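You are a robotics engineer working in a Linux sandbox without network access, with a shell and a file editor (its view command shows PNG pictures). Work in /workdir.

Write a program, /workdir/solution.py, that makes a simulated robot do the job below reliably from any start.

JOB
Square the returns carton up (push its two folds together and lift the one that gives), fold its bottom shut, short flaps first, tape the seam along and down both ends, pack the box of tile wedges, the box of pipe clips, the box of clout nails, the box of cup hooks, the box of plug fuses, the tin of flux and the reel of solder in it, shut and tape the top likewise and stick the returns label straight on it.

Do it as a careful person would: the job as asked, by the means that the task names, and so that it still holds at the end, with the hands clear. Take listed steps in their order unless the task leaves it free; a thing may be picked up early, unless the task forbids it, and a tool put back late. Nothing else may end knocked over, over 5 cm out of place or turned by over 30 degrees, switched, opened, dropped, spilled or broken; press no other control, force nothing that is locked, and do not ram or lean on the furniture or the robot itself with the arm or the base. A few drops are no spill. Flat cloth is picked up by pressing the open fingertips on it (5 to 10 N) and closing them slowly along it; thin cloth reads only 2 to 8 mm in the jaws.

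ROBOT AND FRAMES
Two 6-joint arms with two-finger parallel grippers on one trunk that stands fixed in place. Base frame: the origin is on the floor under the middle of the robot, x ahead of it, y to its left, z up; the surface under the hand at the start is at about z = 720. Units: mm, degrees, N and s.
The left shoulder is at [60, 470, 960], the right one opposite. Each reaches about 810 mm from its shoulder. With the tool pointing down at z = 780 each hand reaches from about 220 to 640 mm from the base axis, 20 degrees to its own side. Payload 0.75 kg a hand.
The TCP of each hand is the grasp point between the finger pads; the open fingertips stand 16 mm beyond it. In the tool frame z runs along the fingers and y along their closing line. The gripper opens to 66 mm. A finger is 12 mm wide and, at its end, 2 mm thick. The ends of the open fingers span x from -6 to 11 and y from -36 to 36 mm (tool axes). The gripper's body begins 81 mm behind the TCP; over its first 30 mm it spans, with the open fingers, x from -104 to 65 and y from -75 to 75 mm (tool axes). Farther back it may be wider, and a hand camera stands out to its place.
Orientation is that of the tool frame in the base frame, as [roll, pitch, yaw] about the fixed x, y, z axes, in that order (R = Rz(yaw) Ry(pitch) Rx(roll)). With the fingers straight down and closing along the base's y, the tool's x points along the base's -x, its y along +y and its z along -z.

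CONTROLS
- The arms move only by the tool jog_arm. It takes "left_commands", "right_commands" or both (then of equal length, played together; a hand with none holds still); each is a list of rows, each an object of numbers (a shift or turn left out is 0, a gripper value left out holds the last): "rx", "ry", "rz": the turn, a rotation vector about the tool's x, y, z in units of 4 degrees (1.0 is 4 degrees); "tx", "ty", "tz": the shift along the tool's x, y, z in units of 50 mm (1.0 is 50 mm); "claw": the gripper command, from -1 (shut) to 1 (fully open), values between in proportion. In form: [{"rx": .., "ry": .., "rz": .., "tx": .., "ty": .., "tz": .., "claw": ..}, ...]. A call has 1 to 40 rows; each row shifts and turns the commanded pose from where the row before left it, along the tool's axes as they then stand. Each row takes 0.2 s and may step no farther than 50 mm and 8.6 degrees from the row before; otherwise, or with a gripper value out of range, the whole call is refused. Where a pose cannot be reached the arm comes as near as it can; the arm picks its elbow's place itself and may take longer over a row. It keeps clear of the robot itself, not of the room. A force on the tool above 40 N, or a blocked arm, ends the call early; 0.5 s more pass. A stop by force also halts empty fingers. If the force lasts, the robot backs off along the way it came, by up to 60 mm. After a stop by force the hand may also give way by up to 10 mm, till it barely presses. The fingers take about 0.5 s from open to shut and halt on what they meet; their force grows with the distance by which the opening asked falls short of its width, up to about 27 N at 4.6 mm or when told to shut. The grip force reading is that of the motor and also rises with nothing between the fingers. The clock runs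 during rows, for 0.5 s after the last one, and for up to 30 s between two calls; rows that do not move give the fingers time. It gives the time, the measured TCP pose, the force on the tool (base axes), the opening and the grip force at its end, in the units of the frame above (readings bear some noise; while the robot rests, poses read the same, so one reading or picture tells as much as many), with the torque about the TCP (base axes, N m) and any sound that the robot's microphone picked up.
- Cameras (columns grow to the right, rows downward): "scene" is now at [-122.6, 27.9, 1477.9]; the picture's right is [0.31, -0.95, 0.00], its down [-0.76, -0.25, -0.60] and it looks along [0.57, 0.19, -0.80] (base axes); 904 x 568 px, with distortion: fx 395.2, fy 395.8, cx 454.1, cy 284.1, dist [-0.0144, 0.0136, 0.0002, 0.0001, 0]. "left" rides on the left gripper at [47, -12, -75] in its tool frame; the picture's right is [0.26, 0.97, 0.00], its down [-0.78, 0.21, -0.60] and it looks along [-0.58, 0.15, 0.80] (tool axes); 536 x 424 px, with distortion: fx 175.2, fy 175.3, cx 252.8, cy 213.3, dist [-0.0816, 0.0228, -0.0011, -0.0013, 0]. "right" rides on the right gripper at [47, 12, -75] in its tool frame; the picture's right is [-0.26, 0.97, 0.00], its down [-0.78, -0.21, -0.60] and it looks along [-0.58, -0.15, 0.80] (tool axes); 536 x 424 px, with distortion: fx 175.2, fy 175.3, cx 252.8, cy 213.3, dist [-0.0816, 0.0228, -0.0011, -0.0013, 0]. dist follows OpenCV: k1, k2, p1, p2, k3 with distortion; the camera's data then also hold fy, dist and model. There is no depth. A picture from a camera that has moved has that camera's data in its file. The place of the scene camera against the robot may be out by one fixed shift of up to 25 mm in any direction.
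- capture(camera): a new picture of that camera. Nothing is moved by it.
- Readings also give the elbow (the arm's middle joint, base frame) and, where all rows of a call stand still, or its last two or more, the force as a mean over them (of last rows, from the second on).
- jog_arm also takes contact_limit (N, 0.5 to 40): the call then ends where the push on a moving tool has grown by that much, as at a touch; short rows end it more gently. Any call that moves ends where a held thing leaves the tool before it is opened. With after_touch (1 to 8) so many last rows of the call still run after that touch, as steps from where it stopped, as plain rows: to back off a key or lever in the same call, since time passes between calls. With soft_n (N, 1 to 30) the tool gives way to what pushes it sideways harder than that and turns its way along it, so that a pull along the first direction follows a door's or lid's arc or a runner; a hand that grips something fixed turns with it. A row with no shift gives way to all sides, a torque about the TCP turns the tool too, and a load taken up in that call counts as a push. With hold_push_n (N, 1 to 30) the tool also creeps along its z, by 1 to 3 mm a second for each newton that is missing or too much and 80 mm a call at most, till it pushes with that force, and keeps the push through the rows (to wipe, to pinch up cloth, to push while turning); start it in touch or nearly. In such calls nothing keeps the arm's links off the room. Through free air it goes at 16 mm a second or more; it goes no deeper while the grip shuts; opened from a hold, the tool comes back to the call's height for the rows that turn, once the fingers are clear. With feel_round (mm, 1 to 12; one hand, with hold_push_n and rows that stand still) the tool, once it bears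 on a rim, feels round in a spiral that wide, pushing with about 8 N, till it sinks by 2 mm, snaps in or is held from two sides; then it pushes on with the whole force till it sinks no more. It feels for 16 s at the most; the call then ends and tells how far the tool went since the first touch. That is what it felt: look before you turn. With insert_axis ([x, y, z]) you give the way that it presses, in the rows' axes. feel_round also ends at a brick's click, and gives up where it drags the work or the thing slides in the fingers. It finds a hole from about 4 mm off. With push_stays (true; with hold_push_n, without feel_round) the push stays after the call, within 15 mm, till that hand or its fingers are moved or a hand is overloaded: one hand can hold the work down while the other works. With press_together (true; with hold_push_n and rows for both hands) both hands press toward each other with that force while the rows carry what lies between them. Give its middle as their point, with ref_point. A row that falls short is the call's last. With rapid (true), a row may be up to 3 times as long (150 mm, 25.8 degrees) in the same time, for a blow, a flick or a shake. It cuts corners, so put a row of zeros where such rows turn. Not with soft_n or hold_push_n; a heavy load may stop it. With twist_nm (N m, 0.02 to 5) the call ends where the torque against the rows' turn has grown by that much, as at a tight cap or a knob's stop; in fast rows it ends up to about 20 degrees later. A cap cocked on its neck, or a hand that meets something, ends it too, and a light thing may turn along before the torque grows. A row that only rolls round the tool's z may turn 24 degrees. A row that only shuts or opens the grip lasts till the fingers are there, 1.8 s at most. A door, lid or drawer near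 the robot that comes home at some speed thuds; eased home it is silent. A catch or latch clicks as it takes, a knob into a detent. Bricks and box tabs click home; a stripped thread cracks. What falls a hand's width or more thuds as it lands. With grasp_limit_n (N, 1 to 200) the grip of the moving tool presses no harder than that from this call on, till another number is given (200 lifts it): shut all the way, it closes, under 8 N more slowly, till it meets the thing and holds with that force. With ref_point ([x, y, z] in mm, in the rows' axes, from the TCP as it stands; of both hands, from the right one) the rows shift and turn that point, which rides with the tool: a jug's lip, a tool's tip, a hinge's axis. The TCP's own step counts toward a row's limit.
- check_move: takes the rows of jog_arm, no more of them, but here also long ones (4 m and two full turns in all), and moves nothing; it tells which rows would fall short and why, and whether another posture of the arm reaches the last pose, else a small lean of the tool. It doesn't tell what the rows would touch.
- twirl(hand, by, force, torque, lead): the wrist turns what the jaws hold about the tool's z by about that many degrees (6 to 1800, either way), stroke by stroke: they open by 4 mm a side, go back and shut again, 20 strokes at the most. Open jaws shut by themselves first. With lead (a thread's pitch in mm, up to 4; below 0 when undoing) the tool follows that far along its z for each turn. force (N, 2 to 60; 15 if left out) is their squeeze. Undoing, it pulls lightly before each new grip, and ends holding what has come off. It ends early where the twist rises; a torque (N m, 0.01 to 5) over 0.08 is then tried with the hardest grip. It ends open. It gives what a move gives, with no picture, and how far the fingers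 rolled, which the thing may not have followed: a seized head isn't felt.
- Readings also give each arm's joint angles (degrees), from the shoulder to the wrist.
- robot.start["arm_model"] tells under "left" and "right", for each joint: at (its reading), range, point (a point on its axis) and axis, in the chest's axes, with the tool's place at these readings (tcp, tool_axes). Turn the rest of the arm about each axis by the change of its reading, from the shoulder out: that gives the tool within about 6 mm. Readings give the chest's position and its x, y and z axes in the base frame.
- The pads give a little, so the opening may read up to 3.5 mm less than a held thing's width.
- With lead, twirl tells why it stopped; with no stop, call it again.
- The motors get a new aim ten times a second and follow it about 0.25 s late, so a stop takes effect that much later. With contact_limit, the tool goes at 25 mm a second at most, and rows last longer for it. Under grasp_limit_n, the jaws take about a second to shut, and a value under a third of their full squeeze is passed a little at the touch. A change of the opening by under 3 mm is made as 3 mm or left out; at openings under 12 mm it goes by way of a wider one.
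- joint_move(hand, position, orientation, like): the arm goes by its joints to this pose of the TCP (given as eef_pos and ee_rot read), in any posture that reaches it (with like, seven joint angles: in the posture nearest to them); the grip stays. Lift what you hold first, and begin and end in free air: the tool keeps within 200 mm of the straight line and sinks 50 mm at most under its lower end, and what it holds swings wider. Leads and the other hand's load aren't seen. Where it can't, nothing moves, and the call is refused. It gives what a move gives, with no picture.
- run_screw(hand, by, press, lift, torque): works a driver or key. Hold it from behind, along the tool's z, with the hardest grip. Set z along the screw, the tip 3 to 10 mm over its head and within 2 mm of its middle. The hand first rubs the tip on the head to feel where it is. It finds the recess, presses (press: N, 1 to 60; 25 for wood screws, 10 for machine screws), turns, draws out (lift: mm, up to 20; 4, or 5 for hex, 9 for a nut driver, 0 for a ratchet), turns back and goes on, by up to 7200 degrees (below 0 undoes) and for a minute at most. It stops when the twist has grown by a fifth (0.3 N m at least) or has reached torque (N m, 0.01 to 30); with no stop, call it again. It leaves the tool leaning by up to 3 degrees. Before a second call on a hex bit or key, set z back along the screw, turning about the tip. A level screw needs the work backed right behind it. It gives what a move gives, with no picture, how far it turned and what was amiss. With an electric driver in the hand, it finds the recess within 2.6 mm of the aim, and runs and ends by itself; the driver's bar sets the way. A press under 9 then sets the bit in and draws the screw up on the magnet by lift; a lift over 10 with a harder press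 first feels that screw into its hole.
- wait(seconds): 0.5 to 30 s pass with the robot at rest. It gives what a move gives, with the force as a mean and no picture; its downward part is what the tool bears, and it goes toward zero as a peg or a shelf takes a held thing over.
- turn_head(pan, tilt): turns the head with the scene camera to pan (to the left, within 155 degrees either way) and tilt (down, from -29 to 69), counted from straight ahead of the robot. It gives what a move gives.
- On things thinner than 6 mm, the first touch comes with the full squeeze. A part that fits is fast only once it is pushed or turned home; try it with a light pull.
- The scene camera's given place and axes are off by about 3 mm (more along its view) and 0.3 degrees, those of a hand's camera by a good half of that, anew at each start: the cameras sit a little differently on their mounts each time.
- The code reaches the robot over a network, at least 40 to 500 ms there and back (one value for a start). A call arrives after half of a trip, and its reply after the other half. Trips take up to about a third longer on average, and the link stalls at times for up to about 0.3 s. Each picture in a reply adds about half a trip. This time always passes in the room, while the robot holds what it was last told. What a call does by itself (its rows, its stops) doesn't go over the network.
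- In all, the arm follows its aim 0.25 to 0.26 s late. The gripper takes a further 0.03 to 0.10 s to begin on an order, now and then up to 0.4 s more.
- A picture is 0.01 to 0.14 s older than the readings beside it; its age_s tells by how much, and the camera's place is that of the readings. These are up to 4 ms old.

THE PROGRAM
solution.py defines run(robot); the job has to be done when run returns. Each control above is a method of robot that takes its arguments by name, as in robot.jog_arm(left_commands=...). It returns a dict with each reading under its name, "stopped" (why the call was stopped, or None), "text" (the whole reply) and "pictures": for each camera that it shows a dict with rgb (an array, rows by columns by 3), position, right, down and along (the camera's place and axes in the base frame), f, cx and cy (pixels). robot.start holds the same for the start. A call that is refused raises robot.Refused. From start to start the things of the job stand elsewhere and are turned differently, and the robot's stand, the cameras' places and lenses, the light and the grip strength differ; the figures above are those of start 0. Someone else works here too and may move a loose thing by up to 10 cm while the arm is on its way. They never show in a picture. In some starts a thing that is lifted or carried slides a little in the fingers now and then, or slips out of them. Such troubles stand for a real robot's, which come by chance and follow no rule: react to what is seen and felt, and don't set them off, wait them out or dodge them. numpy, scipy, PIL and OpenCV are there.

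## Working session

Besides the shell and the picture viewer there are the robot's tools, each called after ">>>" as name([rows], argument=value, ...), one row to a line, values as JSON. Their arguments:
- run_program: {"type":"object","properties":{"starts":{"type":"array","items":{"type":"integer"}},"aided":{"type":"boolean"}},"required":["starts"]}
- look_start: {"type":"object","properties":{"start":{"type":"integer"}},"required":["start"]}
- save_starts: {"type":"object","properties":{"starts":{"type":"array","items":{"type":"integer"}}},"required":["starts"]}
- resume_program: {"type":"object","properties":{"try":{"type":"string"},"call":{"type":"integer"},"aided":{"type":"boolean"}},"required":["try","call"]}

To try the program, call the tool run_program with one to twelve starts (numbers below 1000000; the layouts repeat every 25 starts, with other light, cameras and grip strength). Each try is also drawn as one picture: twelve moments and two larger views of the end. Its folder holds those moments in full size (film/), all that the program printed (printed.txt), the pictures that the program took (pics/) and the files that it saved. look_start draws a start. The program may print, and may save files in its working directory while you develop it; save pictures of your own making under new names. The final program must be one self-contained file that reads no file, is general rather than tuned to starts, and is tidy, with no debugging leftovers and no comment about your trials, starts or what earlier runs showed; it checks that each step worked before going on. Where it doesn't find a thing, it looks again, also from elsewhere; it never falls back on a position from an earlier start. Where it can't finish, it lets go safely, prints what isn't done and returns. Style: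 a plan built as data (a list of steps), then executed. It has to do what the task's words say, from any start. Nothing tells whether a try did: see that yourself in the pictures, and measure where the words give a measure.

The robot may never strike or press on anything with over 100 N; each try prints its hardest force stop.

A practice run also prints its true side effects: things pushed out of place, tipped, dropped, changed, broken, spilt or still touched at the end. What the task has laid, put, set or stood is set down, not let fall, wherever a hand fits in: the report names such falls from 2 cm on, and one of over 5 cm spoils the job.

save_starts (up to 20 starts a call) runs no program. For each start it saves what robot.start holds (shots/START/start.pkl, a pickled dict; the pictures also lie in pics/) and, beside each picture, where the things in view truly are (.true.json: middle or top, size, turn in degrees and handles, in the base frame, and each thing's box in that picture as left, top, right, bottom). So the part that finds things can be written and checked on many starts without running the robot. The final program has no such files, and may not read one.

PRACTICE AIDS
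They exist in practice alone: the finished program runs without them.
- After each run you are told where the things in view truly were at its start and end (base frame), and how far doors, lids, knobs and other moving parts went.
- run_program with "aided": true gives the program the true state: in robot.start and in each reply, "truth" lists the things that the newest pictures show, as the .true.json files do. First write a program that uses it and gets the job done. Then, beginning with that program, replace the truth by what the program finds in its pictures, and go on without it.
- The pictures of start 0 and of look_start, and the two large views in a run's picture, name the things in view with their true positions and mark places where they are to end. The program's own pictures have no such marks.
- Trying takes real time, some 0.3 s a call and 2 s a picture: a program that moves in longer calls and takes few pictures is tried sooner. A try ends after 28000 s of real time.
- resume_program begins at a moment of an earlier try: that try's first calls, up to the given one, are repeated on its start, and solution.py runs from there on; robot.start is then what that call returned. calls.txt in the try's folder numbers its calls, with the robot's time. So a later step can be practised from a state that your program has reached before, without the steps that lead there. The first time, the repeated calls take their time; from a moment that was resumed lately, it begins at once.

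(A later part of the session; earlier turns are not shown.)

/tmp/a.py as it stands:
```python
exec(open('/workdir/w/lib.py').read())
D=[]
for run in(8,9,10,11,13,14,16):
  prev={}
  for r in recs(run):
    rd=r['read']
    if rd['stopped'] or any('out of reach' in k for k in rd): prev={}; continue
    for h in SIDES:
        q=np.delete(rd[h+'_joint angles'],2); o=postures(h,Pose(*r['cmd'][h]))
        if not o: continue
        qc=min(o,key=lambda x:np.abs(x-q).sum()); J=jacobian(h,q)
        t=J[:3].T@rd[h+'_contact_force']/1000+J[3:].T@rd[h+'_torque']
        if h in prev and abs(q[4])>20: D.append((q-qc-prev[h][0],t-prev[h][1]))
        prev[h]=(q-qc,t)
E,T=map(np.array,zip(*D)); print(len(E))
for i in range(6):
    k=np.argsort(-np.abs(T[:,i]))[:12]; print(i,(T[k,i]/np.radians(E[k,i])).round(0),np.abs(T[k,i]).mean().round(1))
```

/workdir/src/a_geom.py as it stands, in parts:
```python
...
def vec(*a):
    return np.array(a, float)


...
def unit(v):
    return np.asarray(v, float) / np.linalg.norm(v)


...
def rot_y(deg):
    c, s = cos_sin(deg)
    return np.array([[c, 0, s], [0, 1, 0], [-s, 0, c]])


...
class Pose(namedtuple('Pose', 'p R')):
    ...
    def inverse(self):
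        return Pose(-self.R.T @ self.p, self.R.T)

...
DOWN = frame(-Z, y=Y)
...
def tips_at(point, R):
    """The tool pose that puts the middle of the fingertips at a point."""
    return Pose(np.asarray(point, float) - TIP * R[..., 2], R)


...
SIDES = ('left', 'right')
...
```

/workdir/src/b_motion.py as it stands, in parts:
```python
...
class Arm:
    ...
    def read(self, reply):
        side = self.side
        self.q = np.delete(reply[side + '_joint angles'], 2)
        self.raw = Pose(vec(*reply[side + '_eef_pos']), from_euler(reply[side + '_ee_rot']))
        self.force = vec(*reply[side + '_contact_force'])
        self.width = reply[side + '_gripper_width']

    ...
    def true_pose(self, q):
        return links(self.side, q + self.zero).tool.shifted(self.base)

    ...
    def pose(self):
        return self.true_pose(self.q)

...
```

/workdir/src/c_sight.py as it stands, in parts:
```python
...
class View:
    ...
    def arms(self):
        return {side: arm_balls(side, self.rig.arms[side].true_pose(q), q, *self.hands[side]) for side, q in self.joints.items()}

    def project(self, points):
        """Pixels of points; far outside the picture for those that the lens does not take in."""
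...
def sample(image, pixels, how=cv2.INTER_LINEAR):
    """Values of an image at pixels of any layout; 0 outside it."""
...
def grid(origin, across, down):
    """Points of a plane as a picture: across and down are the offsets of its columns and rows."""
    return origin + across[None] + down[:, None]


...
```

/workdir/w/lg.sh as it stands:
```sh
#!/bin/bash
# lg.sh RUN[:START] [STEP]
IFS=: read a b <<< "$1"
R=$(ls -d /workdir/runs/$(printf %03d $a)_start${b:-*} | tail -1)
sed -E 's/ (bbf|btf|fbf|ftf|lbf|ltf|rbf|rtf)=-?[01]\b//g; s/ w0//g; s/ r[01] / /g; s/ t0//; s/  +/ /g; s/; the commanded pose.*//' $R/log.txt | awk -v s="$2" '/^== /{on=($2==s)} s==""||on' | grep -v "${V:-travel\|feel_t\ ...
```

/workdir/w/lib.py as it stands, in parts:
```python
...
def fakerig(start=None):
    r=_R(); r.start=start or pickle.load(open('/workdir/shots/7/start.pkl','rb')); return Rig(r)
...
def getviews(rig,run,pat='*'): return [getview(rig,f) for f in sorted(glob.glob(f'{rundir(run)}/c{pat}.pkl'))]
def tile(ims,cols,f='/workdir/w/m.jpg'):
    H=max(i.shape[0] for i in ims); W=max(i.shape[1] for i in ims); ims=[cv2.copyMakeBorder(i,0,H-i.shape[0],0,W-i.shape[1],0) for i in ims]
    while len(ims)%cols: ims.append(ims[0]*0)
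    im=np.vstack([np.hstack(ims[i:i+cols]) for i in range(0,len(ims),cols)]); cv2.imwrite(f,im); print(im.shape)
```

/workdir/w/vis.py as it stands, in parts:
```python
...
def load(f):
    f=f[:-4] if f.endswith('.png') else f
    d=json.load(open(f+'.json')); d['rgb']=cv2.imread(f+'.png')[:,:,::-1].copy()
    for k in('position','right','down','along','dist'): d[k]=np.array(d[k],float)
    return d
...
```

```bash
cd /workdir; for s in 9 2 6 5 8 1; do echo "--- $s"; w/lg.sh 81:$s 3 | awk '/^== 4/{exit} {print}' | cut -c1-190 | head -16; done; cat x/a.py | head -40
```

```text
--- 9
== 3 square the carton up n=61 t=130 cpu=47
 [62s] bw=178
 carton 364,-5,-7 -> 363,-5,-7 0 q0.92
66 square L 381,132,741 e 1,-1,1 F -1,1,2 R 329,-277,751 e -2,-2,-1 F 0,-1,1 w66
 felt left [1.2 0.7 0.6]
 felt right [-1.2 -0.6 -0.5]
74 square L 378,121,736 e 0,-2,1 F 2,24,4 R 333,-265,765 e 1,-7,-3 F -4,-23,-3 w66
76 square L 391,252,912 e -3,0,-2 F -1,-1,-2 R 346,-94,902 e -1,2,-2 F 0,-4,6 w66
77 square R 354,-7,853 e -5,-1,-5 F -4,-6,5 w66
79 square R 336,-181,963 e -2,0,-2 F 3,3,0 w66
 [82s] C 358,-13,722 y-98 lw=93 rw=93
 carton 363,-5,-7 -> 357,-13,-8 -94 q0.90
--- 2
== 3 square the carton up n=99 t=261 cpu=56
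 [100s] C 394,7,722 y-104 rw=2
 carton 393,3,-14 -> 393,3,-14 0 q0.91
104 square L 425,136,739 e -2,-1,-1 F -3,1,2 R 327,-264,752 e 1,-3,1 F 0,-2,1 w66
 felt left [ 0.2 -1.5 -1.9]
 felt right [-0.2 1.5 -2.9]
112 square L 424,126,737 e 0,-2,2 F 1,26,9 R 329,-251,765 e -1,-8,-4 F -7,-24,-2 w66
114 square L 456,253,911 e 0,-1,-3 F 0,0,-3 R 366,-83,903 e 0,2,-1 F 0,-2,8 w66
115 square R 386,2,854 e -3,0,-4 F -4,-7,7 w66
117 square R 344,-169,962 e -1,-1,-2 F 2,3,0 w66
 [120s] C 393,-1,722 y-103 lw=93 rw=93
 carton 393,3,-14 -> 389,-8,-13 93 q0.89
--- 6
== 3 square the carton up n=79 t=224 cpu=53
 [80s] C 363,-14,722 y-85 bw=178
 carton 371,-12,5 -> 370,-12,5 0 q0.94
84 square L 354,127,737 e -3,2,-2 F -1,2,1 R 396,-284,752 e 0,0,0 F 0,0,2 w66
 felt left [ 1.4 1.1 -2.5]
 felt right [-1.5 -1.1 -2.9]
92 square L 357,114,735 e -1,-2,0 F -4,24,5 R 397,-274,766 e 4,-8,-3 F 2,-22,-2 w66
94 square L 343,245,914 e -3,0,0 F 3,-2,-1 R 373,-103,903 e -1,2,-1 F -2,-4,7 w66
95 square R 360,-13,853 e -6,1,-6 F -4,-6,7 w66
97 square R 382,-190,962 e 0,-1,-2 F 4,3,0 w66
 [100s] C 362,-16,722 y-86 lw=93 rw=93
 carton 370,-12,5 -> 366,-14,5 93 q0.92
--- 5
== 3 square the carton up n=84 t=235 cpu=52
 [85s] C 400,-37,722 y-97 bw=178
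 carton 403,-38,-7 -> 403,-38,-7 0 q0.92
89 square L 421,100,739 e 1,1,-1 F -4,2,1 R 368,-310,749 e -3,0,-2 F 0,0,2 w66
 felt left [-0.2 -0.8 -0.2]
 felt right [ 0.2 0.8 -0.7]
96 square L 419,87,736 e 0,-3,1 F -2,27,8 R 376,-299,766 e 3,-8,-2 F -4,-26,-2 w66
 TROUBLE stopped in row 35 (left hand): the arm was blocked (hand on something outside)
97 square L 411,140,740 e 0,0,0 F -1,1,-1 R 388,-129,901 e 0,0,0 F -1,-2,1 w66
!! square the carton up: stopped in row 35 (left hand): the arm was blocked (hand on something outside)
 [106s] C 398,5,722 y-95
 carton 403,-38,-7 -> 401,5,-5 0 q0.93
109 square L 414,141,738 e 0,-1,-1 F -3,1,2 R 377,-268,749 e -1,0,-2 F 1,0,2 w66
 felt left [-0.2 -0.8 0.3]
 felt right [ 0.2 0.8 -0.9]
116 square L 414,131,736 e 0,-2,1 F 0,23,9 R 381,-256,766 e 1,-6,-3 F -4,-26,-2 w66
--- 8
== 3 square the carton up n=96 t=271 cpu=62
 [97s] C 372,-98,722 y-91 bw=178
 carton 377,-97,-1 -> 376,-97,0 0 q0.89
102 square L 374,39,740 e -3,-2,1 F -3,2,1 R 372,-369,753 e -2,1,1 F -1,0,2 w66
 felt left [-0.1 -1.3 1.9]
 felt right [-0.1 1.3 1.4]
111 square L 376,31,736 e -1,-2,0 F -5,29,5 R 373,-360,766 e -2,-8,-2 F -1,-26,-2 w66
 TROUBLE stopped in row 33 (left hand): the arm was blocked (hand on something outside)
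112 square L 365,77,735 e 0,0,0 F -3,4,0 R 370,-188,901 e 0,0,0 F 0,-1,-1 w66
!! square the carton up: stopped in row 33 (left hand): the arm was blocked (hand on something outside)
 [121s] C 373,-62,722 y-90 bw=178
 carton 376,-97,0 -> 378,-62,0 0 q0.89
124 square L 377,76,739 e -1,0,0 F -3,3,2 R 376,-335,751 e -3,0,0 F 0,0,2 w66
 felt left [-0.1 -1.3 2. ]
 felt right [-0.1 1.3 0.8]
131 square L 374,66,735 e -3,-1,0 F -3,26,5 R 379,-324,767 e 1,-7,-1 F -2,-25,-1 w66
--- 1
== 3 square the carton up n=104 t=299 cpu=58
 [105s] C 349,-40,722 y-91 bw=178
 carton 345,-38,0 -> 346,-39,0 0 q0.94
109 square L 344,97,739 e -1,-1,-1 F -3,2,1 R 345,-310,752 e -2,3,0 F 0,-1,2 w66
 felt left [ 0.7 -2.3 2.7]
 felt right [-0.6 2.3 1.5]
118 square L 346,89,735 e 0,-1,0 F -5,27,6 R 347,-301,766 e 1,-7,-2 F 0,-26,-2 w66
 TROUBLE stopped in row 17 (right hand): the arm was blocked (hand on something outside)
119 square L 352,101,736 e 0,0,0 F 0,2,0 R 365,-273,863 e 0,0,0 F 1,0,1 w66
!! square the carton up: stopped in row 17 (right hand): the arm was blocked (hand on something outside)
 [128s] C 355,-41,722 y-90 bw=178
 carton 346,-39,0 -> 350,-38,0 0 q0.94
131 square L 349,99,739 e -1,0,-1 F -3,3,2 R 352,-312,751 e 1,-1,0 F -1,-1,2 w66
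 felt left [ 0.7 -2.3 2.8]
 felt right [-0.6 2.3 1.3]
138 square L 348,88,735 e -2,-3,0 F -4,25,6 R 354,-300,766 e 3,-7,-3 F 1,-24,-2 w66

def square(bench):
    bench.review()
    left, right = paths = with_room(bench, lambda blocks: squaring_paths(bench, bench.carton, blocks))
    bench.say(left.picks,right.picks)
    bench.reach_for(*paths)
    bench.tread(paths, 1, 3, 8)
    for path in paths if bench.carton.angle <= 8 else ():
        feel_table(bench, path)
    bench.tread(paths, 2, 9, 4)
    for i,j in ((9,12),(12,14),(14,15),(15,16),(16,17),(17,18),(18,19),(19,20),(20,21)):
        bench.tread(paths, i, j, 10, 3); bench.say('   order', *[I_(a.order-a.q)+' |%.0f'%norm(a.sent.p-a.raw.p) for a in bench.arms.values()]); bench.capture('scene'); bench.capture('left'); bench.capture('right')
    raise Trouble('x')
PLAN[3]=PLAN[3]._replace(act=square)
```

```bash
cd /workdir; ls runs | tail -12; grep -v '^   \[' runs/082*/log.txt | cut -c1-170 | head -50; cat w/lib.py; cat w/z.py
```

```text
076_start7
077_start7
078_start7
079_start7
080_start7
081_start1
081_start2
081_start5
081_start6
081_start8
081_start9
082_start8
== 3 square the carton up n=96 t=271 cpu=1
   carton 377,-97,-1 -> 376,-98,0 0 q0.89
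[np.int64(2), np.int64(2), np.int64(2), np.int64(2), np.int64(2), np.int64(2), np.int64(2), np.int64(2), np.int64(2), np.int64(2), np.int64(2), np.int64(2), np.int64(2), 
98 travel L 373,38,796 e -4,-3,1 r1 F -3,3,1 w60
99 grip L 375,37,796 e -3,-4,1 r0 F -1,2,2 w0
100 travel R 372,-374,810 e -2,-2,3 r0 F 1,-1,2 w60
101 grip R 372,-373,810 e -2,-2,2 r0 F 0,0,1 w66
102 square L 374,38,740 e -3,-2,1 r0 F -2,2,2 w0 R 372,-370,753 e -2,0,1 r0 F 0,1,2 w66
103 feel_table L 375,38,738 e -3,-3,1 r0 F -2,3,2 w0
104 feel_table L 374,38,735 e -4,-2,1 r0 F -2,3,2 w0
105 feel_table L 374,37,735 e -3,-3,3 r1 F -4,5,6 w0
   felt left [-0.1 -1.3  1.5]
106 feel_table R 372,-370,749 e -3,0,0 r0 F -1,-1,2 w66
107 feel_table R 371,-370,746 e -3,0,0 r1 F -1,0,2 w66
108 feel_table R 371,-370,745 e -4,0,1 r1 F -5,-4,13 w65
109 feel_table R 371,-371,745 e -3,0,4 r1 F -8,-3,18 w65
   felt right [-0.1  1.3  1.1]
110 square L 378,32,735 e 0,0,0 r0 F -3,27,5 w0 R 373,-360,766 e -1,-8,-2 r1 F -1,-24,-3 w66
111 square L 379,33,735 e 2,1,-1 r0 F -2,15,9 w0 R 375,-354,792 e 2,-12,-1 r1 F 4,-15,-2 w66
   order 3,-1,-1,1,0,0 |27 4,-1,0,1,0,1 |27
115 square L 379,33,735 e 2,2,0 r0 F -3,12,2 w0 R 376,-343,821 e 3,-13,1 r1 F -1,-13,2 w66
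   order 2,-1,-1,1,-1,0 |23 4,-1,-1,1,0,0 |25
119 square L 378,34,735 e 1,0,-3 r0 F 5,-1,-4 w0 R 371,-314,844 e -2,0,0 r0 F -1,-4,-2 w66
   order 1,-3,0,1,0,0 |28 1,-1,-1,0,0,-1 |14
123 square L 378,35,735 e 0,2,-5 r1 F 5,1,-6 w0 R 371,-292,865 e -1,1,1 r1 F 2,-4,1 w66
   order 1,-3,0,1,0,0 |33 1,-1,0,0,0,1 |7
127 square L 378,35,736 e 0,3,-6 r1 F 4,0,-8 w0 R 371,-268,883 e -1,2,1 r1 F -1,-4,1 w66
   order 1,-3,0,0,0,0 |34 1,-1,-1,0,1,0 |11
131 square L 376,35,741 e -1,2,-6 r1 F 4,0,-8 w0 R 372,-244,897 e 0,2,3 r1 F -3,-5,3 w66
   order 1,-3,0,2,0,-1 |32 1,0,-1,0,0,0 |8
135 square L 373,40,743 e -5,5,-12 r2 F 6,0,-10 w0 R 373,-221,905 e 2,0,3 r1 F 0,-4,3 w66
   order 1,-3,-1,1,0,0 |37 1,-1,-1,-1,0,0 |11
139 square L 378,51,743 e 1,13,-17 r2 F 4,1,-13 w0 R 375,-206,905 e 3,-1,1 r2 F -2,-6,8 w66
   order 1,-3,-1,1,1,0 |40 1,0,0,0,1,-1 |9
143 square L 381,56,744 e 3,16,-19 r2 F 5,1,-15 w0 R 376,-191,906 e 5,-1,2 r3 F -2,-8,10 w66
   order 1,-4,-1,1,1,1 |43 2,0,0,-1,1,-2 |13
!! square the carton up: x
148 back_out R 371,-370,807 e -3,2,-2 r0 F 0,0,-2 w66
149 travel R 318,-470,1050 e -1,4,-3 r0 F 0,0,-1 w66
151 back_out L 376,42,794 e -1,0,-2 r0 F 3,-3,-3 w0
152 travel L 321,473,1049 e 2,-1,-1 r0 F 3,0,1 w0
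!! FAILED at 3
import glob,pickle,sys,os
for f in sorted(glob.glob('/workdir/src/[a-z]_*.py')): exec(compile(open(f).read(),f,'exec'))
np.set_printoptions(linewidth=200,suppress=True,precision=2)
def rundir(run): return run if isinstance(run,str) else sorted(glob.glob(f'/workdir/runs/{int(run):03d}_*'))[-1]
def recs(run):
    f=open(rundir(run)+'/rec.pk','rb')
    while True:
        try: yield pickle.load(f)
        except EOFError: return
class _R: pass
def fakerig(start=None):
    r=_R(); r.start=start or pickle.load(open('/workdir/shots/7/start.pkl','rb')); return Rig(r)
def getview(rig,f):
    x=pickle.load(open(f,'rb'))
    for a in rig.arms.values(): a.read(x['read'])
    if 'cal' in x and not getattr(rig,'own',0): rig.left.zero,rig.left.base,rig.left.mount,rig.right.zero,rig.right.base,rig.right.mount,rig.head_shift,rig.head_mount=x['cal']
    rig.whites.update(x.get('whites',{}))
    v=View(rig,f[:-4].split('_')[-1],x['pic']); v.truth={t['name']:t for t in x['truth'] or []}; v.n=int(os.path.basename(f)[1:].split('_')[0]); v.read=x['read']; return v
def getviews(rig,run,pat='*'): return [getview(rig,f) for f in sorted(glob.glob(f'{rundir(run)}/c{pat}.pkl'))]
def tile(ims,cols,f='/workdir/w/m.jpg'):
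    H=max(i.shape[0] for i in ims); W=max(i.shape[1] for i in ims); ims=[cv2.copyMakeBorder(i,0,H-i.shape[0],0,W-i.shape[1],0) for i in ims]
    while len(ims)%cols: ims.append(ims[0]*0)
    im=np.vstack([np.hstack(ims[i:i+cols]) for i in range(0,len(ims),cols)]); cv2.imwrite(f,im); print(im.shape)
# z.py RUN cols px width point|gun pats... : upright zoomed views -> w/m.jpg
exec(open('/workdir/w/lib.py').read())
def zoom(v,P,width,px,g=0.7):
    d=unit(P-v.pose.p); r=unit(np.cross(d,Z)); dn=np.cross(d,r); a=np.linspace(-width/2,width/2,px)[:,None]
    im=sample(v.rgb,v.project(grid(P,a*r,a*dn)),cv2.INTER_CUBIC)[:,:,::-1]; im=(255*(im/255.)**g).astype(np.uint8).copy()
    cv2.putText(im,f'{v.n}{v.camera[0]}',(3,14),0,0.5,(0,255,255),1); return im
if __name__=='__main__':
    run,cols,px,width,pt=int(sys.argv[1]),int(sys.argv[2]),int(sys.argv[3]),float(sys.argv[4]),sys.argv[5]; rig=fakerig(); ims=[]
    for pat in sys.argv[6:]:
        for v in getviews(rig,run,'%03d_*'%int(pat) if pat.isdigit() else pat):
            if pt.startswith('gun'):
                P=rig.right.true_pose(v.joints['right'])@tips_at((60,0,-22),rot_y(-32)@DOWN).inverse()@(225,-24,0)
            elif pt in SIDES: P=rig.arms[pt].true_pose(v.joints[pt])@(0,0,16)
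            else: P=vec(*map(float,pt.split(',')))
            ims.append(zoom(v,P,width,px))
    tile(ims,cols)
```

```bash
cd /workdir; grep '^   \[' runs/082*/log.txt | cut -c1-170 | head -20; python3 w/z.py 82 4 320 520 375,-160,770 112 116 120 124; python3 - <<'Q'
exec(open('/workdir/w/lib.py').read())
for n in (112,116,120):
    x=pickle.load(open(f'runs/082_start8/c{n}_scene.pkl','rb'))
    print([t for t in x['truth'] if 'carton' in t['name']][:6])
    print()
Q
```

```text
   [97s] C 372,-98,722 y-91 t0 bbf=0 btf=0 bw=178
   [112s] C 374,-96,722 y-90 t0 bbf=0 bw=164 lbf=0 ltf=0 lw=16 rbf=-0
   [113l]
   [114r]
   [116s] C 374,-96,722 y-90 t0 bbf=0 bw=154 lbf=0 ltf=0 lw=26 rbf=-0
   [117l]
   [118r]
   [120s] C 373,-96,722 y-91 t0 bw=139 lbf=0 ltf=0 lw=41 rbf=-0 rtf=-0 rw=41
   [121l]
   [122r]
   [124s] C 372,-95,722 y-90 t0 bw=128 lbf=0 ltf=0 lw=52 rbf=-0 rtf=-0 rw=52
   [125l]
   [126r]
   [128s] C 372,-96,723 y-91 t1 bw=118 lbf=0 ltf=0 lw=62 rbf=-0 rtf=-0 rw=62
   [129l]
   [130r]
   [132s] C 371,-96,727 y-90 t1 bbf=0 btf=0 bw=108 lbf=0 ltf=0 lw=72 rbf=-0 rtf=-0 rw=72
   [133l]
   [134r]
   [136s] C 369,-92,729 y-90 t2 bbf=0 btf=0 bw=100 lbf=0 ltf=0 lw=80 rbf=-0 rtf=-0 rw=80
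(320, 1280, 3)
[{'name': 'returns carton', 'centre': [374.0, -96.0, 722.0], 'size': [240.0, 101.0, 4.0], 'yaw': -90.0, 'tilt': 0, 'foot_top_z': [720.0, 723.0]}, {'name': 'returns carton inside', 'top': [329.0, -96.0, 808.0], 'size': [228.0, 158.0], 'yaw': -90.0}, {'name': 'returns carton left wall', 'centre': [374.0, -57.0, 749.0], 'moves': 'turns', 'axis': [-1.0, 0.01, 0.0], 'pivot': [374.0, -140.0, 770.0], 'now': 15.9, 'shut_open': [90.0, 0.0]}, {'name': 'returns carton back wall', 'centre': [373.0, -260.0, 772.0], 'moves': 'turns', 'axis': [-1.0, 0.01, 0.0], 'pivot': [372.0, -380.0, 770.0], 'now': 164.1, 'shut_open': [90.0, 0.0]}, {'name': 'returns carton right bottom flap', 'centre': [283.0, -298.0, 745.0], 'handles': [[248.0, -271.0, 738.0]], 'moves': 'turns', 'axis': [0.01, 0.96, -0.27], 'pivot': [326.0, -298.0, 745.0], 'now': -0.0, 'shut_open': [90.0, 0.0]}, {'name': 'returns carton left top flap', 'centre': [464.0, -58.0, 749.0], 'handles': [[499.0, -58.0, 749.0]], 'moves': 'turns', 'axis': [0.01, 0.96, -0.27], 'pivot': [421.0, -58.0, 749.0], 'now': 0.0, 'shut_open': [90.0, 0.0]}]

[{'name': 'returns carton', 'centre': [374.0, -96.0, 722.0], 'size': [240.0, 101.0, 4.0], 'yaw': -90.0, 'tilt': 0, 'foot_top_z': [720.0, 724.0]}, {'name': 'returns carton inside', 'top': [330.0, -96.0, 809.0], 'size': [228.0, 158.0], 'yaw': -90.0}, {'name': 'returns carton left wall', 'centre': [375.0, -51.0, 763.0], 'moves': 'turns', 'axis': [-1.0, 0.01, 0.0], 'pivot': [374.0, -128.0, 799.0], 'now': 26.3, 'shut_open': [90.0, 0.0]}, {'name': 'returns carton back wall', 'centre': [374.0, -248.0, 801.0], 'moves': 'turns', 'axis': [-1.0, 0.01, 0.0], 'pivot': [373.0, -368.0, 799.0], 'now': 153.7, 'shut_open': [90.0, 0.0]}, {'name': 'returns carton right bottom flap', 'centre': [283.0, -292.0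, 760.0], 'handles': [[249.0, -268.0, 747.0]], 'moves': 'turns', 'axis': [0.0, 0.9, -0.44], 'pivot': [327.0, -293.0, 760.0], 'now': -0.0, 'shut_open': [90.0, 0.0]}, {'name': 'returns carton left top flap', 'centre': [465.0, -52.0, 763.0], 'handles': [[499.0, -52.0, 763.0]], 'moves': 'turns', 'axis': [0.0, 0.9, -0.44], 'pivot': [421.0, -51.0, 763.0], 'now': 0.0, 'shut_open': [90.0, 0.0]}]

[{'name': 'returns carton', 'centre': [373.0, -96.0, 722.0], 'size': [240.0, 101.0, 4.0], 'yaw': -91.0, 'tilt': 0, 'foot_top_z': [720.0, 724.0]}, {'name': 'returns carton inside', 'top': [328.0, -95.0, 809.0], 'size': [228.0, 158.0], 'yaw': -91.0}, {'name': 'returns carton right wall', 'centre': [370.0, -281.0, 778.0], 'moves': 'turns', 'axis': [-1.0, 0.01, 0.0], 'pivot': [371.0, -216.0, 724.0], 'now': 41.0, 'shut_open': [90.0, 0.0]}, {'name': 'returns carton left wall', 'centre': [373.0, -39.0, 781.0], 'moves': 'turns', 'axis': [-1.0, 0.01, 0.0], 'pivot': [373.0, -104.0, 836.0], 'now': 41.0, 'shut_open': [90.0, 0.0]}, {'name': 'returns carton back wall', 'centre': [371.0, -224.0, 837.0], 'moves': 'turns', 'axis': [-1.0, 0.01, 0.0], 'pivot': [370.0, -344.0, 835.0], 'now': 139.0, 'shut_open': [90.0, 0.0]}, {'name': 'returns carton right bottom flap', 'centre': [281.0, -280.0, 778.0], 'handles': [[246.0, -259.0, 760.0]], 'moves': 'turns', 'axis': [0.01, 0.75, -0.66], 'pivot': [324.0, -281.0, 778.0], 'now': -0.0, 'shut_open': [90.0, 0.0]}]
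```

View /workdir/w/m.jpg

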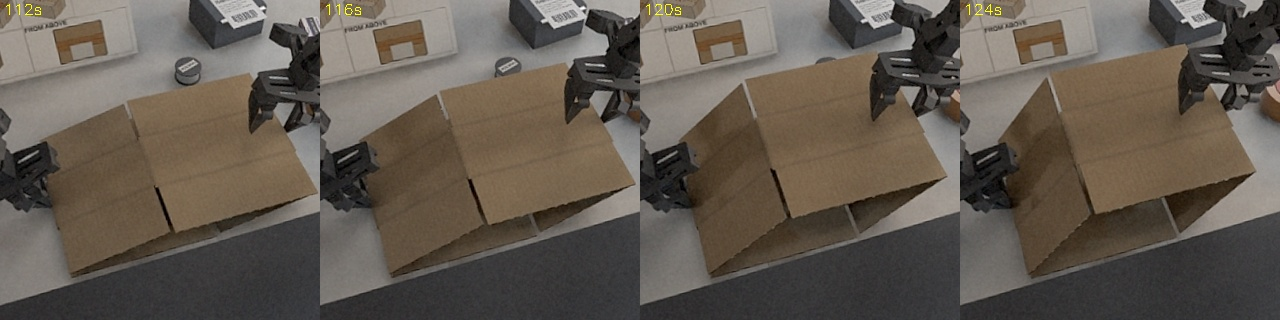

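```bash
cd /workdir; w/lg.sh 81:1 3 | cut -c1-170 | sed -n '17,40p'; for s in 2 5 6; do echo "--- $s"; w/lg.sh 81:$s 6 | awk '/^== 7/{exit} {print}' | cut -c1-150 | head -34; done
```

```text
 TROUBLE stopped in row 18 (right hand): the arm was blocked (hand on something outside)
139 square L 353,102,736 e 0,0,0 F -2,3,6 R 371,-269,867 e 0,0,0 F 2,1,0 w66
!! square the carton up: stopped in row 18 (right hand): the arm was blocked (hand on something outside)
 [148s] C 358,-37,722 y-90 bw=178
 carton 350,-38,0 -> 354,-35,0 0 q0.94
151 square L 352,102,739 e 0,0,-1 F -3,2,3 R 354,-308,751 e -1,1,-1 F 0,0,1 w66
 felt left [ 0.7 -2.3 2.9]
 felt right [-0.6 2.3 1.4]
158 square L 350,91,735 e -3,-3,0 F -4,26,5 R 358,-296,766 e 2,-6,-2 F -1,-24,-3 w66
160 square L 351,222,911 e -2,-1,-2 F 4,-2,-2 R 345,-126,898 e -5,2,-6 F 0,-2,0 w66
161 square R 346,-40,850 e -3,-3,-9 F -2,-5,1 w66 heard:thud
163 square R 351,-212,963 e 0,1,-1 F 3,3,0 w66
 [166s] C 353,176,722 y-90 lw=22
 carton 354,-35,0 -> 282,7,3 127 q0.88
!! square the carton up: the carton is not square
 [167s] C 353,176,722 y-90 lw=22
 carton 282,7,3 -> 285,10,1 130 q0.87
170 square L 282,158,768 e -1,0,1 F -3,0,3 R 284,-91,910 e 2,1,2 F 0,0,2 w66
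172 square L 280,269,912 e -2,0,-1 F 3,-3,-2 R 279,-81,898 e -4,2,-6 F 0,-1,1 w66
172 square L 280,269,912 e -2,0,-1 F 3,-3,-2 R 279,-81,898 e -4,2,-6 F 0,-1,1 w66
173 square R 278,6,851 e -3,-2,-8 F -1,-4,2 w66
175 square R 283,-168,963 e -1,0,-2 F 1,3,0 w66
 [178s] C 353,176,722 y-90 lw=9
 carton 285,10,1 -> 258,7,0 131 q0.93
--- 2
== 6 tape the bottom n=158 t=477 cpu=62
 [159s] C 413,-3,856 y163 t90 bbf=53 btf=2 bw=91 lbf=94 rbf=89
 carton 384,-91,163 -> 384,-91,163 q0.83
162 tape L 280,-59,917 e 0,0,-3 F -1,1,17 w66
 hand sees tape gun q0.44 312,-457,5 -> 316,-456,4 err 0,-2,-1
166 take_gun R 364,-453,741 e -2,-1,1 F -1,0,3 w50
 TROUBLE stopped in row 8 (right hand): the held thing left the tool
168 take_gun R 368,-451,814 e 0,0,0 F 2,0,1
!! tape the bottom: stopped in row 8 (right hand): the held thing left the tool
 TROUBLE stopped in row 8 (right hand): the force on the tool passed its limit at 49 N (the readings are from after the stop)
 TROUBLE stopped in row 5 (right hand): the force on the tool passed its limit at 54 N (the readings are from after the stop)
 TROUBLE stopped in row 12 (right hand): the force on the tool passed its limit at 48 N (the readings are from after the stop)
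 [176s] C 411,-4,856 y164 t90 bbf=54 bw=91 lbf=94 rbf=89
 carton 384,-91,163 -> 383,-91,164 q0.84
 find tape gun 1 336,-460,4 q0.48 err -4,-4,1
178 tape L 280,-65,932 e 1,-5,12 r2 F -1,0,7 w66
 hand sees tape gun q0.43 336,-460,4 -> 340,-458,3 err 0,-2,0
182 take_gun R 393,-456,741 e 2,0,1 F -5,-1,12 w50
184 take_gun R 392,-455,810 e 1,1,0 F 2,-1,-8 w22
186 tape R 542,-121,1034 e -6,10,-4 r2 F 10,2,-3 w22
188 tape R 343,-86,1062 e 7,-7,-8 r2 F 4,-1,0 w22
!! tape the bottom: the tape has not caught on the carton
 TROUBLE stopped in row 5 (left hand): the arm was blocked (hand on something outside)
193 put_back R 364,-457,743 e 2,-4,3 F -2,0,4 w22
194 put_back R 364,-457,743 e 2,-4,3 F -3,1,8 w22
196 put_back R 353,-459,817 e -1,-5,-1 F 2,0,-4 w50
 [203s] C 341,21,856 y162 t90 bbf=53 bw=88 lbf=94 lw=92
 carton 383,-91,164 -> 310,-65,162 q0.85
205 tape L 210,-31,922 e -2,2,-4 F -2,3,20 w64
 hand sees tape gun q0.38 312,-457,5 -> 318,-461,5 err 0,-3,0
209 take_gun R 367,-456,740 e -1,0,0 F -3,0,6 w50
211 take_gun R 369,-456,809 e 1,0,-1 F 3,0,-8 w22
213 tape R 467,-102,1035 e -6,8,-3 r2 F 7,1,-5 w23
215 tape R 274,-55,1073 e 1,-1,-5 F 0,-3,-1 w22 heard:rip heard:rip
--- 5
== 6 tape the bottom n=182 t=584 cpu=60
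 [183s] C 408,-9,856 y164 t90 bbf=53 btf=2 bw=91 lbf=94 rbf=88
 carton 386,-93,164 -> 386,-93,164 q0.85
186 tape L 281,-63,921 e -1,0,1 F 0,-2,18 w66
 hand sees tape gun q0.56 379,-520,9 -> 385,-515,9 err 10,3,1
190 take_gun R 437,-507,742 e 1,0,2 F -6,1,10 w50
192 take_gun R 437,-508,810 e 1,-1,0 F 3,-2,-7 w22
195 tape R 549,-131,1035 e -2,1,-3 F 11,2,-3 w22 heard:rip
197 tape R 325,-69,1048 e 2,-3,-4 F 1,0,3 w22 heard:rip, rip heard:rip, rip
198 tape L 282,-63,920 e 0,0,0 F 0,-1,4 w66
199 tape L 281,-62,960 e -1,1,0 F 0,-1,-3 w66
200 tape L 272,13,970 e -1,0,0 F 0,-4,0
202 tape L 428,-24,928 e 1,-1,5 F 2,-1,21
204 tape R 124,-9,1008 e 4,-3,-2 F -6,2,-1 w22 heard:rip, rip, rip, snap heard:rip
206 tape R 157,-17,1127 e -2,0,3 F 0,0,-6 w22 heard:rip, snap
207 tape L 429,-24,961 e 1,-1,1 F 0,1,-2
211 put_back R 432,-515,743 e 4,-2,3 F -2,0,3 w22
212 put_back R 432,-514,743 e 4,-2,3 F -3,0,6 w22
214 put_back R 420,-514,818 e 0,0,1 F 2,0,-3 w50
 [216s] C 410,-5,856 y164 t90 bbf=90 bw=91 lbf=94 rbf=91
 carton 386,-93,164 -> 388,-89,164 90,95 q0.90
 cover 0.70
!! tape the bottom: the tape does not cover the seam
 [217s] C 410,-5,856 y164 t90 bbf=90 bw=91 lbf=94 rbf=91
 carton 388,-89,164 -> 388,-89,164 q0.90
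220 tape L 282,-60,920 e -1,0,0 F 0,-2,18 w66
 hand sees tape gun q0.65 379,-520,9 -> 384,-519,9 err 11,5,1
224 take_gun R 436,-510,742 e 1,1,2 F -4,1,6 w50
226 take_gun R 435,-513,810 e 0,-2,0 F 3,-1,-7 w22
230 tape R 550,-128,1034 e -3,0,-4 F 12,1,-4 w22 heard:rip
232 tape R 340,-78,1064 e -1,-1,-5 F 2,1,1 w22 heard:rip, snap, rip heard:rip, rip
233 tape L 282,-60,921 e -1,-1,1 F 0,0,5 w66
234 tape L 283,-61,963 e 0,-2,3 F 0,-1,-3 w66
235 tape L 275,16,972 e 1,-1,2 F 0,-4,-1
--- 6
== 6 tape the bottom n=160 t=481 cpu=63
 [161s] C 397,-6,856 y165 t90 bbf=53 btf=2 bw=91 lbf=92 rbf=91
 carton 380,-89,165 -> 380,-89,165 q0.88
164 tape L 273,-60,918 e -2,1,-2 F 0,0,18 w66
 hand sees tape gun q0.55 339,-460,11 -> 341,-458,12 err 11,4,2
168 take_gun R 389,-448,740 e -2,-1,0 F -3,0,3 w50
170 take_gun R 392,-449,810 e 1,-1,-1 F 3,-1,-5 w22
172 tape R 542,-119,1034 e -4,5,-4 r2 F 10,1,-2 w22 heard:rip
174 tape R 318,-65,1047 e 2,-3,-5 F 2,-1,2 w22 heard:snap, rip heard:rip, rip
175 tape L 273,-61,918 e -2,0,-2 F 0,0,5 w66
176 tape L 273,-60,961 e -2,1,1 F 0,0,-2 w66
177 tape L 264,17,971 e 0,2,1 F 0,-5,-2
179 tape L 417,-19,927 e -2,-1,4 F 2,-1,20
181 tape R 108,-8,1010 e -4,0,0 F -9,2,1 w22 heard:rip, rip, snap, rip heard:rip
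183 tape R 143,-15,1124 e -1,2,0 F 0,1,-7 w23 heard:rip heard:snap
184 tape L 417,-17,960 e -3,0,0 F 0,-1,-2
187 put_back R 390,-452,741 e 1,-2,1 F -2,0,-1 w22
188 put_back R 390,-452,740 e 1,-2,0 F -2,1,-1 w22
190 put_back R 380,-451,818 e 0,1,0 F 2,-1,-2 w49
 [192s] C 398,-4,856 y165 t90 bbf=90 bw=91 rbf=92
 carton 380,-89,165 -> 382,-87,165 90,95 q0.91
 cover 0.54
!! tape the bottom: the tape does not cover the seam
 [193s] C 398,-4,856 y165 t90 bbf=90 bw=91 rbf=92
 carton 382,-87,165 -> 382,-87,165 q0.91
196 tape L 276,-57,918 e -1,2,-2 F 1,-1,16 w66
 hand sees tape gun q0.57 344,-455,6 -> 349,-454,7 err 14,4,2
200 take_gun R 398,-447,741 e -1,1,1 F -6,0,12 w49
202 take_gun R 401,-449,810 e 1,-1,0 F 4,-1,-6 w22
204 tape R 545,-117,1035 e -3,5,-3 r2 F 10,1,-4 w22
206 tape R 319,-63,1048 e 1,-2,-4 F 1,0,3 w22 heard:rip heard:rip, rip
207 tape L 274,-59,918 e -3,0,-2 F -1,0,4 w66
208 tape L 273,-59,962 e -3,0,2 F 0,0,-2 w66
209 tape L 266,17,971 e 0,1,1 F 1,-4,-2
```

```bash
cd /workdir; cat src/l_tape.py
```

```text
# ---------------------------------------------------------------- taping

def gun_grip(lean):
    """The tool in the gun's axes. Lifted, the gun sinks till its handle bears on the hand."""
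    return tips_at((60, 0, 7), rot_y(-lean) @ DOWN)


ROLLER, GUN_HOLD = vec(235.3, -33.5, GUN_LIFT), gun_grip(36)
GUN_BALLS = np.array([[u, 0, 0, 17] for u in range(-50, 80, 20)]
                     + [[133 + 29 * c, 25 + 29 * s, 0, 25] for c, s in map(cos_sin, range(0, 360, 30))]
                     + [[u, v, w, 12] for u, v in ((190, -15), (205, -15), (235, -33)) for w in (-17, 0, 17)], float)
GUN_LOAD = Load(np.column_stack([GUN_HOLD.local(GUN_BALLS[:, :3] + GUN_LIFT * Z), GUN_BALLS[:, 3]]), 4.5,
                GUN_HOLD.local((130, 10, GUN_LIFT)), GUN_HOLD.local(ROLLER), GUN_HOLD.R.T @ Z)
# The knots of the tape's way at which the roller has met the far wall, has left it, holds the flaps and meets the near wall.
ON_FAR_WALL, ON_TOP, HOLDING, ON_NEAR_WALL = 3, 10, 15, 35


def roller_station(carton, blocks, x, z, slopes, push=(0, 0), like=None, sway=(0,)):
    """The gun with its roller on the seam's line, z above the top, and its nose down by one of some slopes."""
    slopes, rolls, yaws = family(slopes, sway, sway).T
    R = np.array([rot_z(yaw) @ rot_x(roll) @ rot_y(-slope) @ frame(Y, x=-X) for slope, roll, yaw in zip(slopes, rolls, yaws)])
    cost = (np.abs(rolls) + np.abs(yaws)) / 6 + (np.abs(slopes - like) / 20 if like else 0)
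    return Station(carton.pose @ Pose(vec(x, 0, carton.top + z) - R @ ROLLER, R) @ GUN_HOLD, SHUT,
                   carton.pose.R @ vec(push[0], 0, push[1]), blocks, [carton.body()], cost)


def tape_stations(carton, blocks, depth):
    """Up the far wall from a depth, along the top, down the near wall, and there the blade tipped into the tape."""
    at, steep, flat = partial(roller_station, carton, blocks), range(80, 96, 5), range(22, 39, 4)
    way = [at(-136 - gap, -depth, steep, (force, 0), 88) for gap, force in ((25, 0), (8, 0), (0, 6))]
    way += [at(-136, -down, steep, (6, 0), 85) for down in (30, 15, 5)]
    way += [at(-124 - 12 * c, 12 * s, range(70, 91, 5), (3 * c, -3 * s), 80) for c, s in map(cos_sin, (0, 30, 60, 90))]
    way += [at(x, 12, range(22, 86, 4), (0, -7), sway=range(-8, 9, 4)) for x in range(-114, 115, 12)]
    way += [at(x, z, flat, push, 28) for x, z, push in (
        (130, 12, (2, -5)), (148, 10, (3, -1)), (150, -5, (2, -2)), (140, -15, (0, -2)), (137, -20, (-7, -2)),
        (137, -32, (-7, -2)), (137, -depth, (-7, -2)))]
    for slope in (42, 50, 56, 61):
        c, s = cos_sin(slope)
        way.append(at(125 + max(12, 24.5 * s - 11 * c), -depth, (slope,), (-5, 0)))
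    return way + [at(x, z, (58,)) for x, z in ((145, -depth), (172, -depth), (175, 40))]


def straddle_stations(carton, blocks):
    """The open left jaws press both long flaps shut at the near end."""
    leans, yaws, rolls = family(range(30, 61, 10), range(-30, 1, 10), (0, 180)).T
    R = carton.pose.R @ np.array([rot_z(yaw) @ rot_y(lean) @ DOWN @ rot_z(roll) for lean, yaw, roll in zip(leans, yaws, rolls)])
    return [Station(tips_at(carton.pose @ (95, 0, carton.top + up), R), OPEN, -force * Z, blocks, carton.walls(), np.abs(yaws) / 60)
            for up, force in ((80, 0), (44, 2), (20, 14), (3, 14))]


def steady_stations(carton, blocks):
    """The shut left fingertips hold the carton down beside the seam."""
    leans, yaws, rolls = family((30, 45, 60), range(-120, -29, 30), (0, 180)).T
    R = carton.pose.R @ np.array([rot_z(yaw) @ rot_y(lean) @ DOWN @ rot_z(roll) for lean, yaw, roll in zip(leans, yaws, rolls)])
    return [Station(tips_at(carton.pose @ (-20, -68, carton.top + up), R), SHUT, -force * Z, blocks, carton.walls(),
                    np.abs(leans - 50) / 40 + np.abs(yaws + 90) / 60) for up, force in ((40, 0), (8, 0), (3, 14))]


def take_gun(bench):
    gun, arm = bench.gun, bench.right

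    def path(stay):
        return bench.plan('right', [Station(stack([(gun.pose @ gun_grip(34)).shifted(up * Z)]), 50, NO_PUSH, bench.things(gun))
                                    for up in (70, 30, 0)], stay=stay)

    bench.reach_for(path(False))
    bench.check_from_hand(gun, 'right')
    down = path(True)
    bench.tread([down], 0, None, 12)
    bench.grip(right=SHUT)
    if not 16 < arm.width < 27:
        raise Trouble('the grip has missed the tape gun')
    arm.load, arm.held = GUN_LOAD, Held(gun, bench.gun_home @ GUN_HOLD, bench.gun_home, arm.width)
    gun.pose = None
    bench.follow(12, right=slack(down.knots[::-1]))


def felt(bench, knots, axis):
    """The right hand's further knots, shifted by how far along an axis the roller has met the carton from where it should."""
    arm = bench.right
    miss = (arm.pose @ GUN_LOAD.point - arm.goal @ GUN_LOAD.point) @ axis
    return moved('right', knots, 0.8 * np.clip(miss, -10, 10) * axis)


def tape(bench):
    carton = bench.carton
    bench.review(bench.gun)
    seam, blocks = carton.pose.R[:, 0], bench.things(bench.gun)
    stations = tape_stations(carton, blocks, 56 if carton.top == BOTTOM_UP else 43)
    run = bench.plan('right', stations, turn=11, beside=[None], load=GUN_LOAD)
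    first, second = (bench.swept('right', knots, GUN_LOAD) for knots in (run.knots[:HOLDING], run.knots[HOLDING - 1:]))
    press = bench.plan('left', straddle_stations(carton, blocks), beside=[None, None, None, first])
    steady = bench.plan('left', steady_stations(carton, blocks), beside=[second])
    folds = dict(carton.folds)
    bench.reach_for(press)
    bench.tread([press], 1, None, 8)
    carton.folds.update(dict.fromkeys(LONG, 90))
    try:
        take_gun(bench)
        bench.reach_for(run)
        bench.heard = ''
        bench.tread([run], 1, ON_FAR_WALL, 5, 3)
        bench.follow(5, 3, right=felt(bench, run.knots[ON_FAR_WALL:ON_TOP], seam) + run.knots[ON_TOP:HOLDING])
        if 'rip' not in bench.heard:
            raise Trouble('the tape has not caught on the carton')
    except Trouble:
        carton.folds = folds
        raise
    for way in (bench.left.goal, bench.left.goal.shifted(40 * Z),
                Way(bench.left.goal.shifted(carton.pose.R @ (30, -70, 50)), SHUT)):
        bench.move(left=way)
    bench.reach_for(steady)
    bench.tread([steady], 1, None, 8)
    bench.tread([run], HOLDING, ON_NEAR_WALL, 6, 3)
    bench.follow(5, 3, right=felt(bench, run.knots[ON_NEAR_WALL:], seam))
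    bench.retreat(steady)
    bench.rest('left')
    put_back(bench, 'right')


def tape_cover(view, origin, along, across):
    """The share of a line on the carton along which the picture is more orange than to both sides of it."""
    def tint(offsets):
        samples = Samples(view, origin + along[:, None] + np.array(offsets)[:, None] * across)
        return np.median(samples.red - samples.blue, 1)

    return np.mean(tint(range(-12, 13, 4)) > np.maximum(tint(range(-66, -37, 4)), tint(range(38, 67, 4))) + 0.1)


def check_tape(bench):
    carton, view = bench.carton, bench.look()
    bench.follow_carton(view, shaped=True)
    if min(carton.folds[flap] for flap in LONG) < 75:
        raise Trouble('the flaps are not held shut')
    carton.folds.update(dict.fromkeys(LONG, 90))
    seam, across = carton.pose.R[:, 0], carton.pose.R[:, 1]
    if tape_cover(view, carton.pose @ (0, 0, carton.top), np.arange(-108, 109, 6)[:, None] * seam, across) < 0.8:
        raise Trouble('the tape does not cover the seam')


def gun_misplaced(bench):
    gun = bench.gun
    return norm(gun.pose @ gun.middle - bench.gun_home @ gun.middle) > 28 or gun.pose.angle_to(bench.gun_home) > 16


def settle_gun(bench):
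    """Sets the gun in its place once more if it has come to lie off it."""
    bench.find_again(bench.gun, bench.look())
    if gun_misplaced(bench):
        take_gun(bench)
        put_back(bench, 'right')


def check_gun(bench):
    bench.find_again(bench.gun, bench.look())
    if gun_misplaced(bench):
        raise Trouble('the tape gun is not back in its place')
```

```bash
cd /workdir; cat > w/z.py <<'Q'
# z.py RUN[:start] cols px width point|gun|left|right pats... : upright zoomed views -> w/m.jpg ; a pat like 5:216 switches the start
exec(open('/workdir/w/lib.py').read())
def zoom(v,P,width,px,g=0.7):
    d=unit(P-v.pose.p); r=unit(np.cross(d,Z)); dn=np.cross(d,r); a=np.linspace(-width/2,width/2,px)[:,None]
    im=sample(v.rgb,v.project(grid(P,a*r,a*dn)),cv2.INTER_CUBIC)[:,:,::-1]; im=(255*(im/255.)**g).astype(np.uint8).copy()
    cv2.putText(im,f'{v.n}{v.camera[0]}',(3,14),0,0.5,(0,255,255),1); return im
if __name__=='__main__':
    run,cols,px,width,pt=sys.argv[1],int(sys.argv[2]),int(sys.argv[3]),float(sys.argv[4]),sys.argv[5]; rig=fakerig(); ims=[]
    rn,_,st=run.partition(':')
    for pat in sys.argv[6:]:
        if ':' in pat: st,pat=pat.split(':')
        d=f'/workdir/runs/{int(rn):03d}_start{st}' if st else int(rn)
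        for v in getviews(rig,d,'%03d_*'%int(pat) if pat.isdigit() else pat):
            if pt.startswith('gun'):
                P=rig.right.true_pose(v.joints['right'])@tips_at((60,0,-22),rot_y(-32)@DOWN).inverse()@(225,-24,0)
            elif pt in SIDES: P=rig.arms[pt].true_pose(v.joints[pt])@(0,0,16)
            else: P=vec(*map(float,pt.split(',')))
            ims.append(zoom(v,P,width,px))
    tile(ims,cols)
Q
for s in 2 5 6 9; do echo $s; grep -B3 'cover' runs/081_start$s/log.txt | grep -o '^   \[[0-9]*s\]\|cover [0-9.]*' | tr '\n' ' '; echo; done; w/lg.sh 81:2 6 | awk '/^== 7/{exit} {print}' | cut -c1-150 | sed -n '35,70p'
```

```text
2
   [233s] cover 0.27 cover     [265s] cover 0.84 
5
   [216s] cover 0.70 cover     [252s] cover 1.00 
6
   [192s] cover 0.54 cover     [224s] cover 0.65 cover     [256s] cover 0.65 cover     [288s] cover 0.73 cover  
9
   [152s] cover 1.00    [329s] cover 1.00 
216 tape L 210,-31,922 e -1,1,-4 F 0,5,2 w66 heard:rip
217 tape L 209,-31,964 e -3,2,-2 F 0,-1,-2 w66
218 tape L 205,43,975 e 0,0,-1 F 1,-4,-1
220 tape L 353,3,926 e 0,-1,2 F 1,-1,21
222 tape R 44,33,1008 e -2,1,-2 F -7,2,0 w22 heard:snap, rip heard:rip
224 tape R 79,23,1122 e -1,2,-2 F 0,2,-7 w22 heard:rip, snap
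225 tape L 353,6,958 e -1,2,-2 F 1,-1,-3
228 put_back R 363,-454,741 e 0,-1,1 F -2,1,0 w22
229 put_back R 363,-453,740 e 1,-1,0 F 0,0,0 w22
231 put_back R 352,-454,815 e -1,0,-2 F 2,1,-4 w50
 [233s] C 342,22,856 y162 t90 bbf=90 bw=89 lbf=94 lw=91
 carton 310,-65,162 -> 311,-64,162 88,98 q0.84
 cover 0.27
!! tape the bottom: the tape does not cover the seam
 [234s] C 342,22,856 y162 t90 bbf=90 bw=89 lbf=94 lw=91
 carton 311,-64,162 -> 312,-64,162 q0.84
237 tape L 208,-30,918 e 0,1,-2 F 1,0,17 w66
 hand sees tape gun q0.44 312,-457,5 -> 320,-459,7 err 1,-2,0
241 take_gun R 370,-454,741 e 0,-1,1 F -6,0,16 w50
243 take_gun R 372,-454,809 e 1,0,-1 F 2,1,-8 w22
245 tape R 468,-101,1034 e -7,6,-4 r2 F 8,1,-5 w23
247 tape R 250,-35,1047 e 1,-1,-5 F -1,-4,0 w22 heard:rip heard:rip, rip
248 tape L 208,-30,918 e 0,1,-2 F 0,0,6 w66
249 tape L 207,-27,957 e -1,3,-3 F 0,-1,-3 w66
250 tape L 200,46,968 e -1,1,-2 F -1,-4,0
252 tape L 354,5,926 e -1,0,2 F 3,-2,22
254 tape R 47,31,1008 e -1,1,-3 F -7,1,-1 w22 heard:rip, rip, rip, snap, rip heard:rip
256 tape R 80,21,1122 e -1,1,-1 F 0,2,-6 w22 heard:rip, snap
257 tape L 353,6,956 e -2,1,-5 F 0,-1,-3
260 put_back R 364,-454,740 e 2,-1,0 F -2,0,0 w22
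261 put_back R 364,-454,740 e 1,-2,0 F -3,-1,3 w22
263 put_back R 352,-454,815 e -1,-1,-2 F 2,-1,-4 w50
 [265s] C 342,23,856 y162 t90 bbf=90 bw=89 lbf=94 lw=91
 carton 312,-64,162 -> 312,-64,162 89,94 q0.76
 cover 0.84
```

```bash
cd /workdir; python3 w/z.py 81 4 320 380 360,-80,890 2:233 2:265 5:216 5:252 6:192 6:224 6:288 9:152
```

```text
(640, 1280, 3)
```

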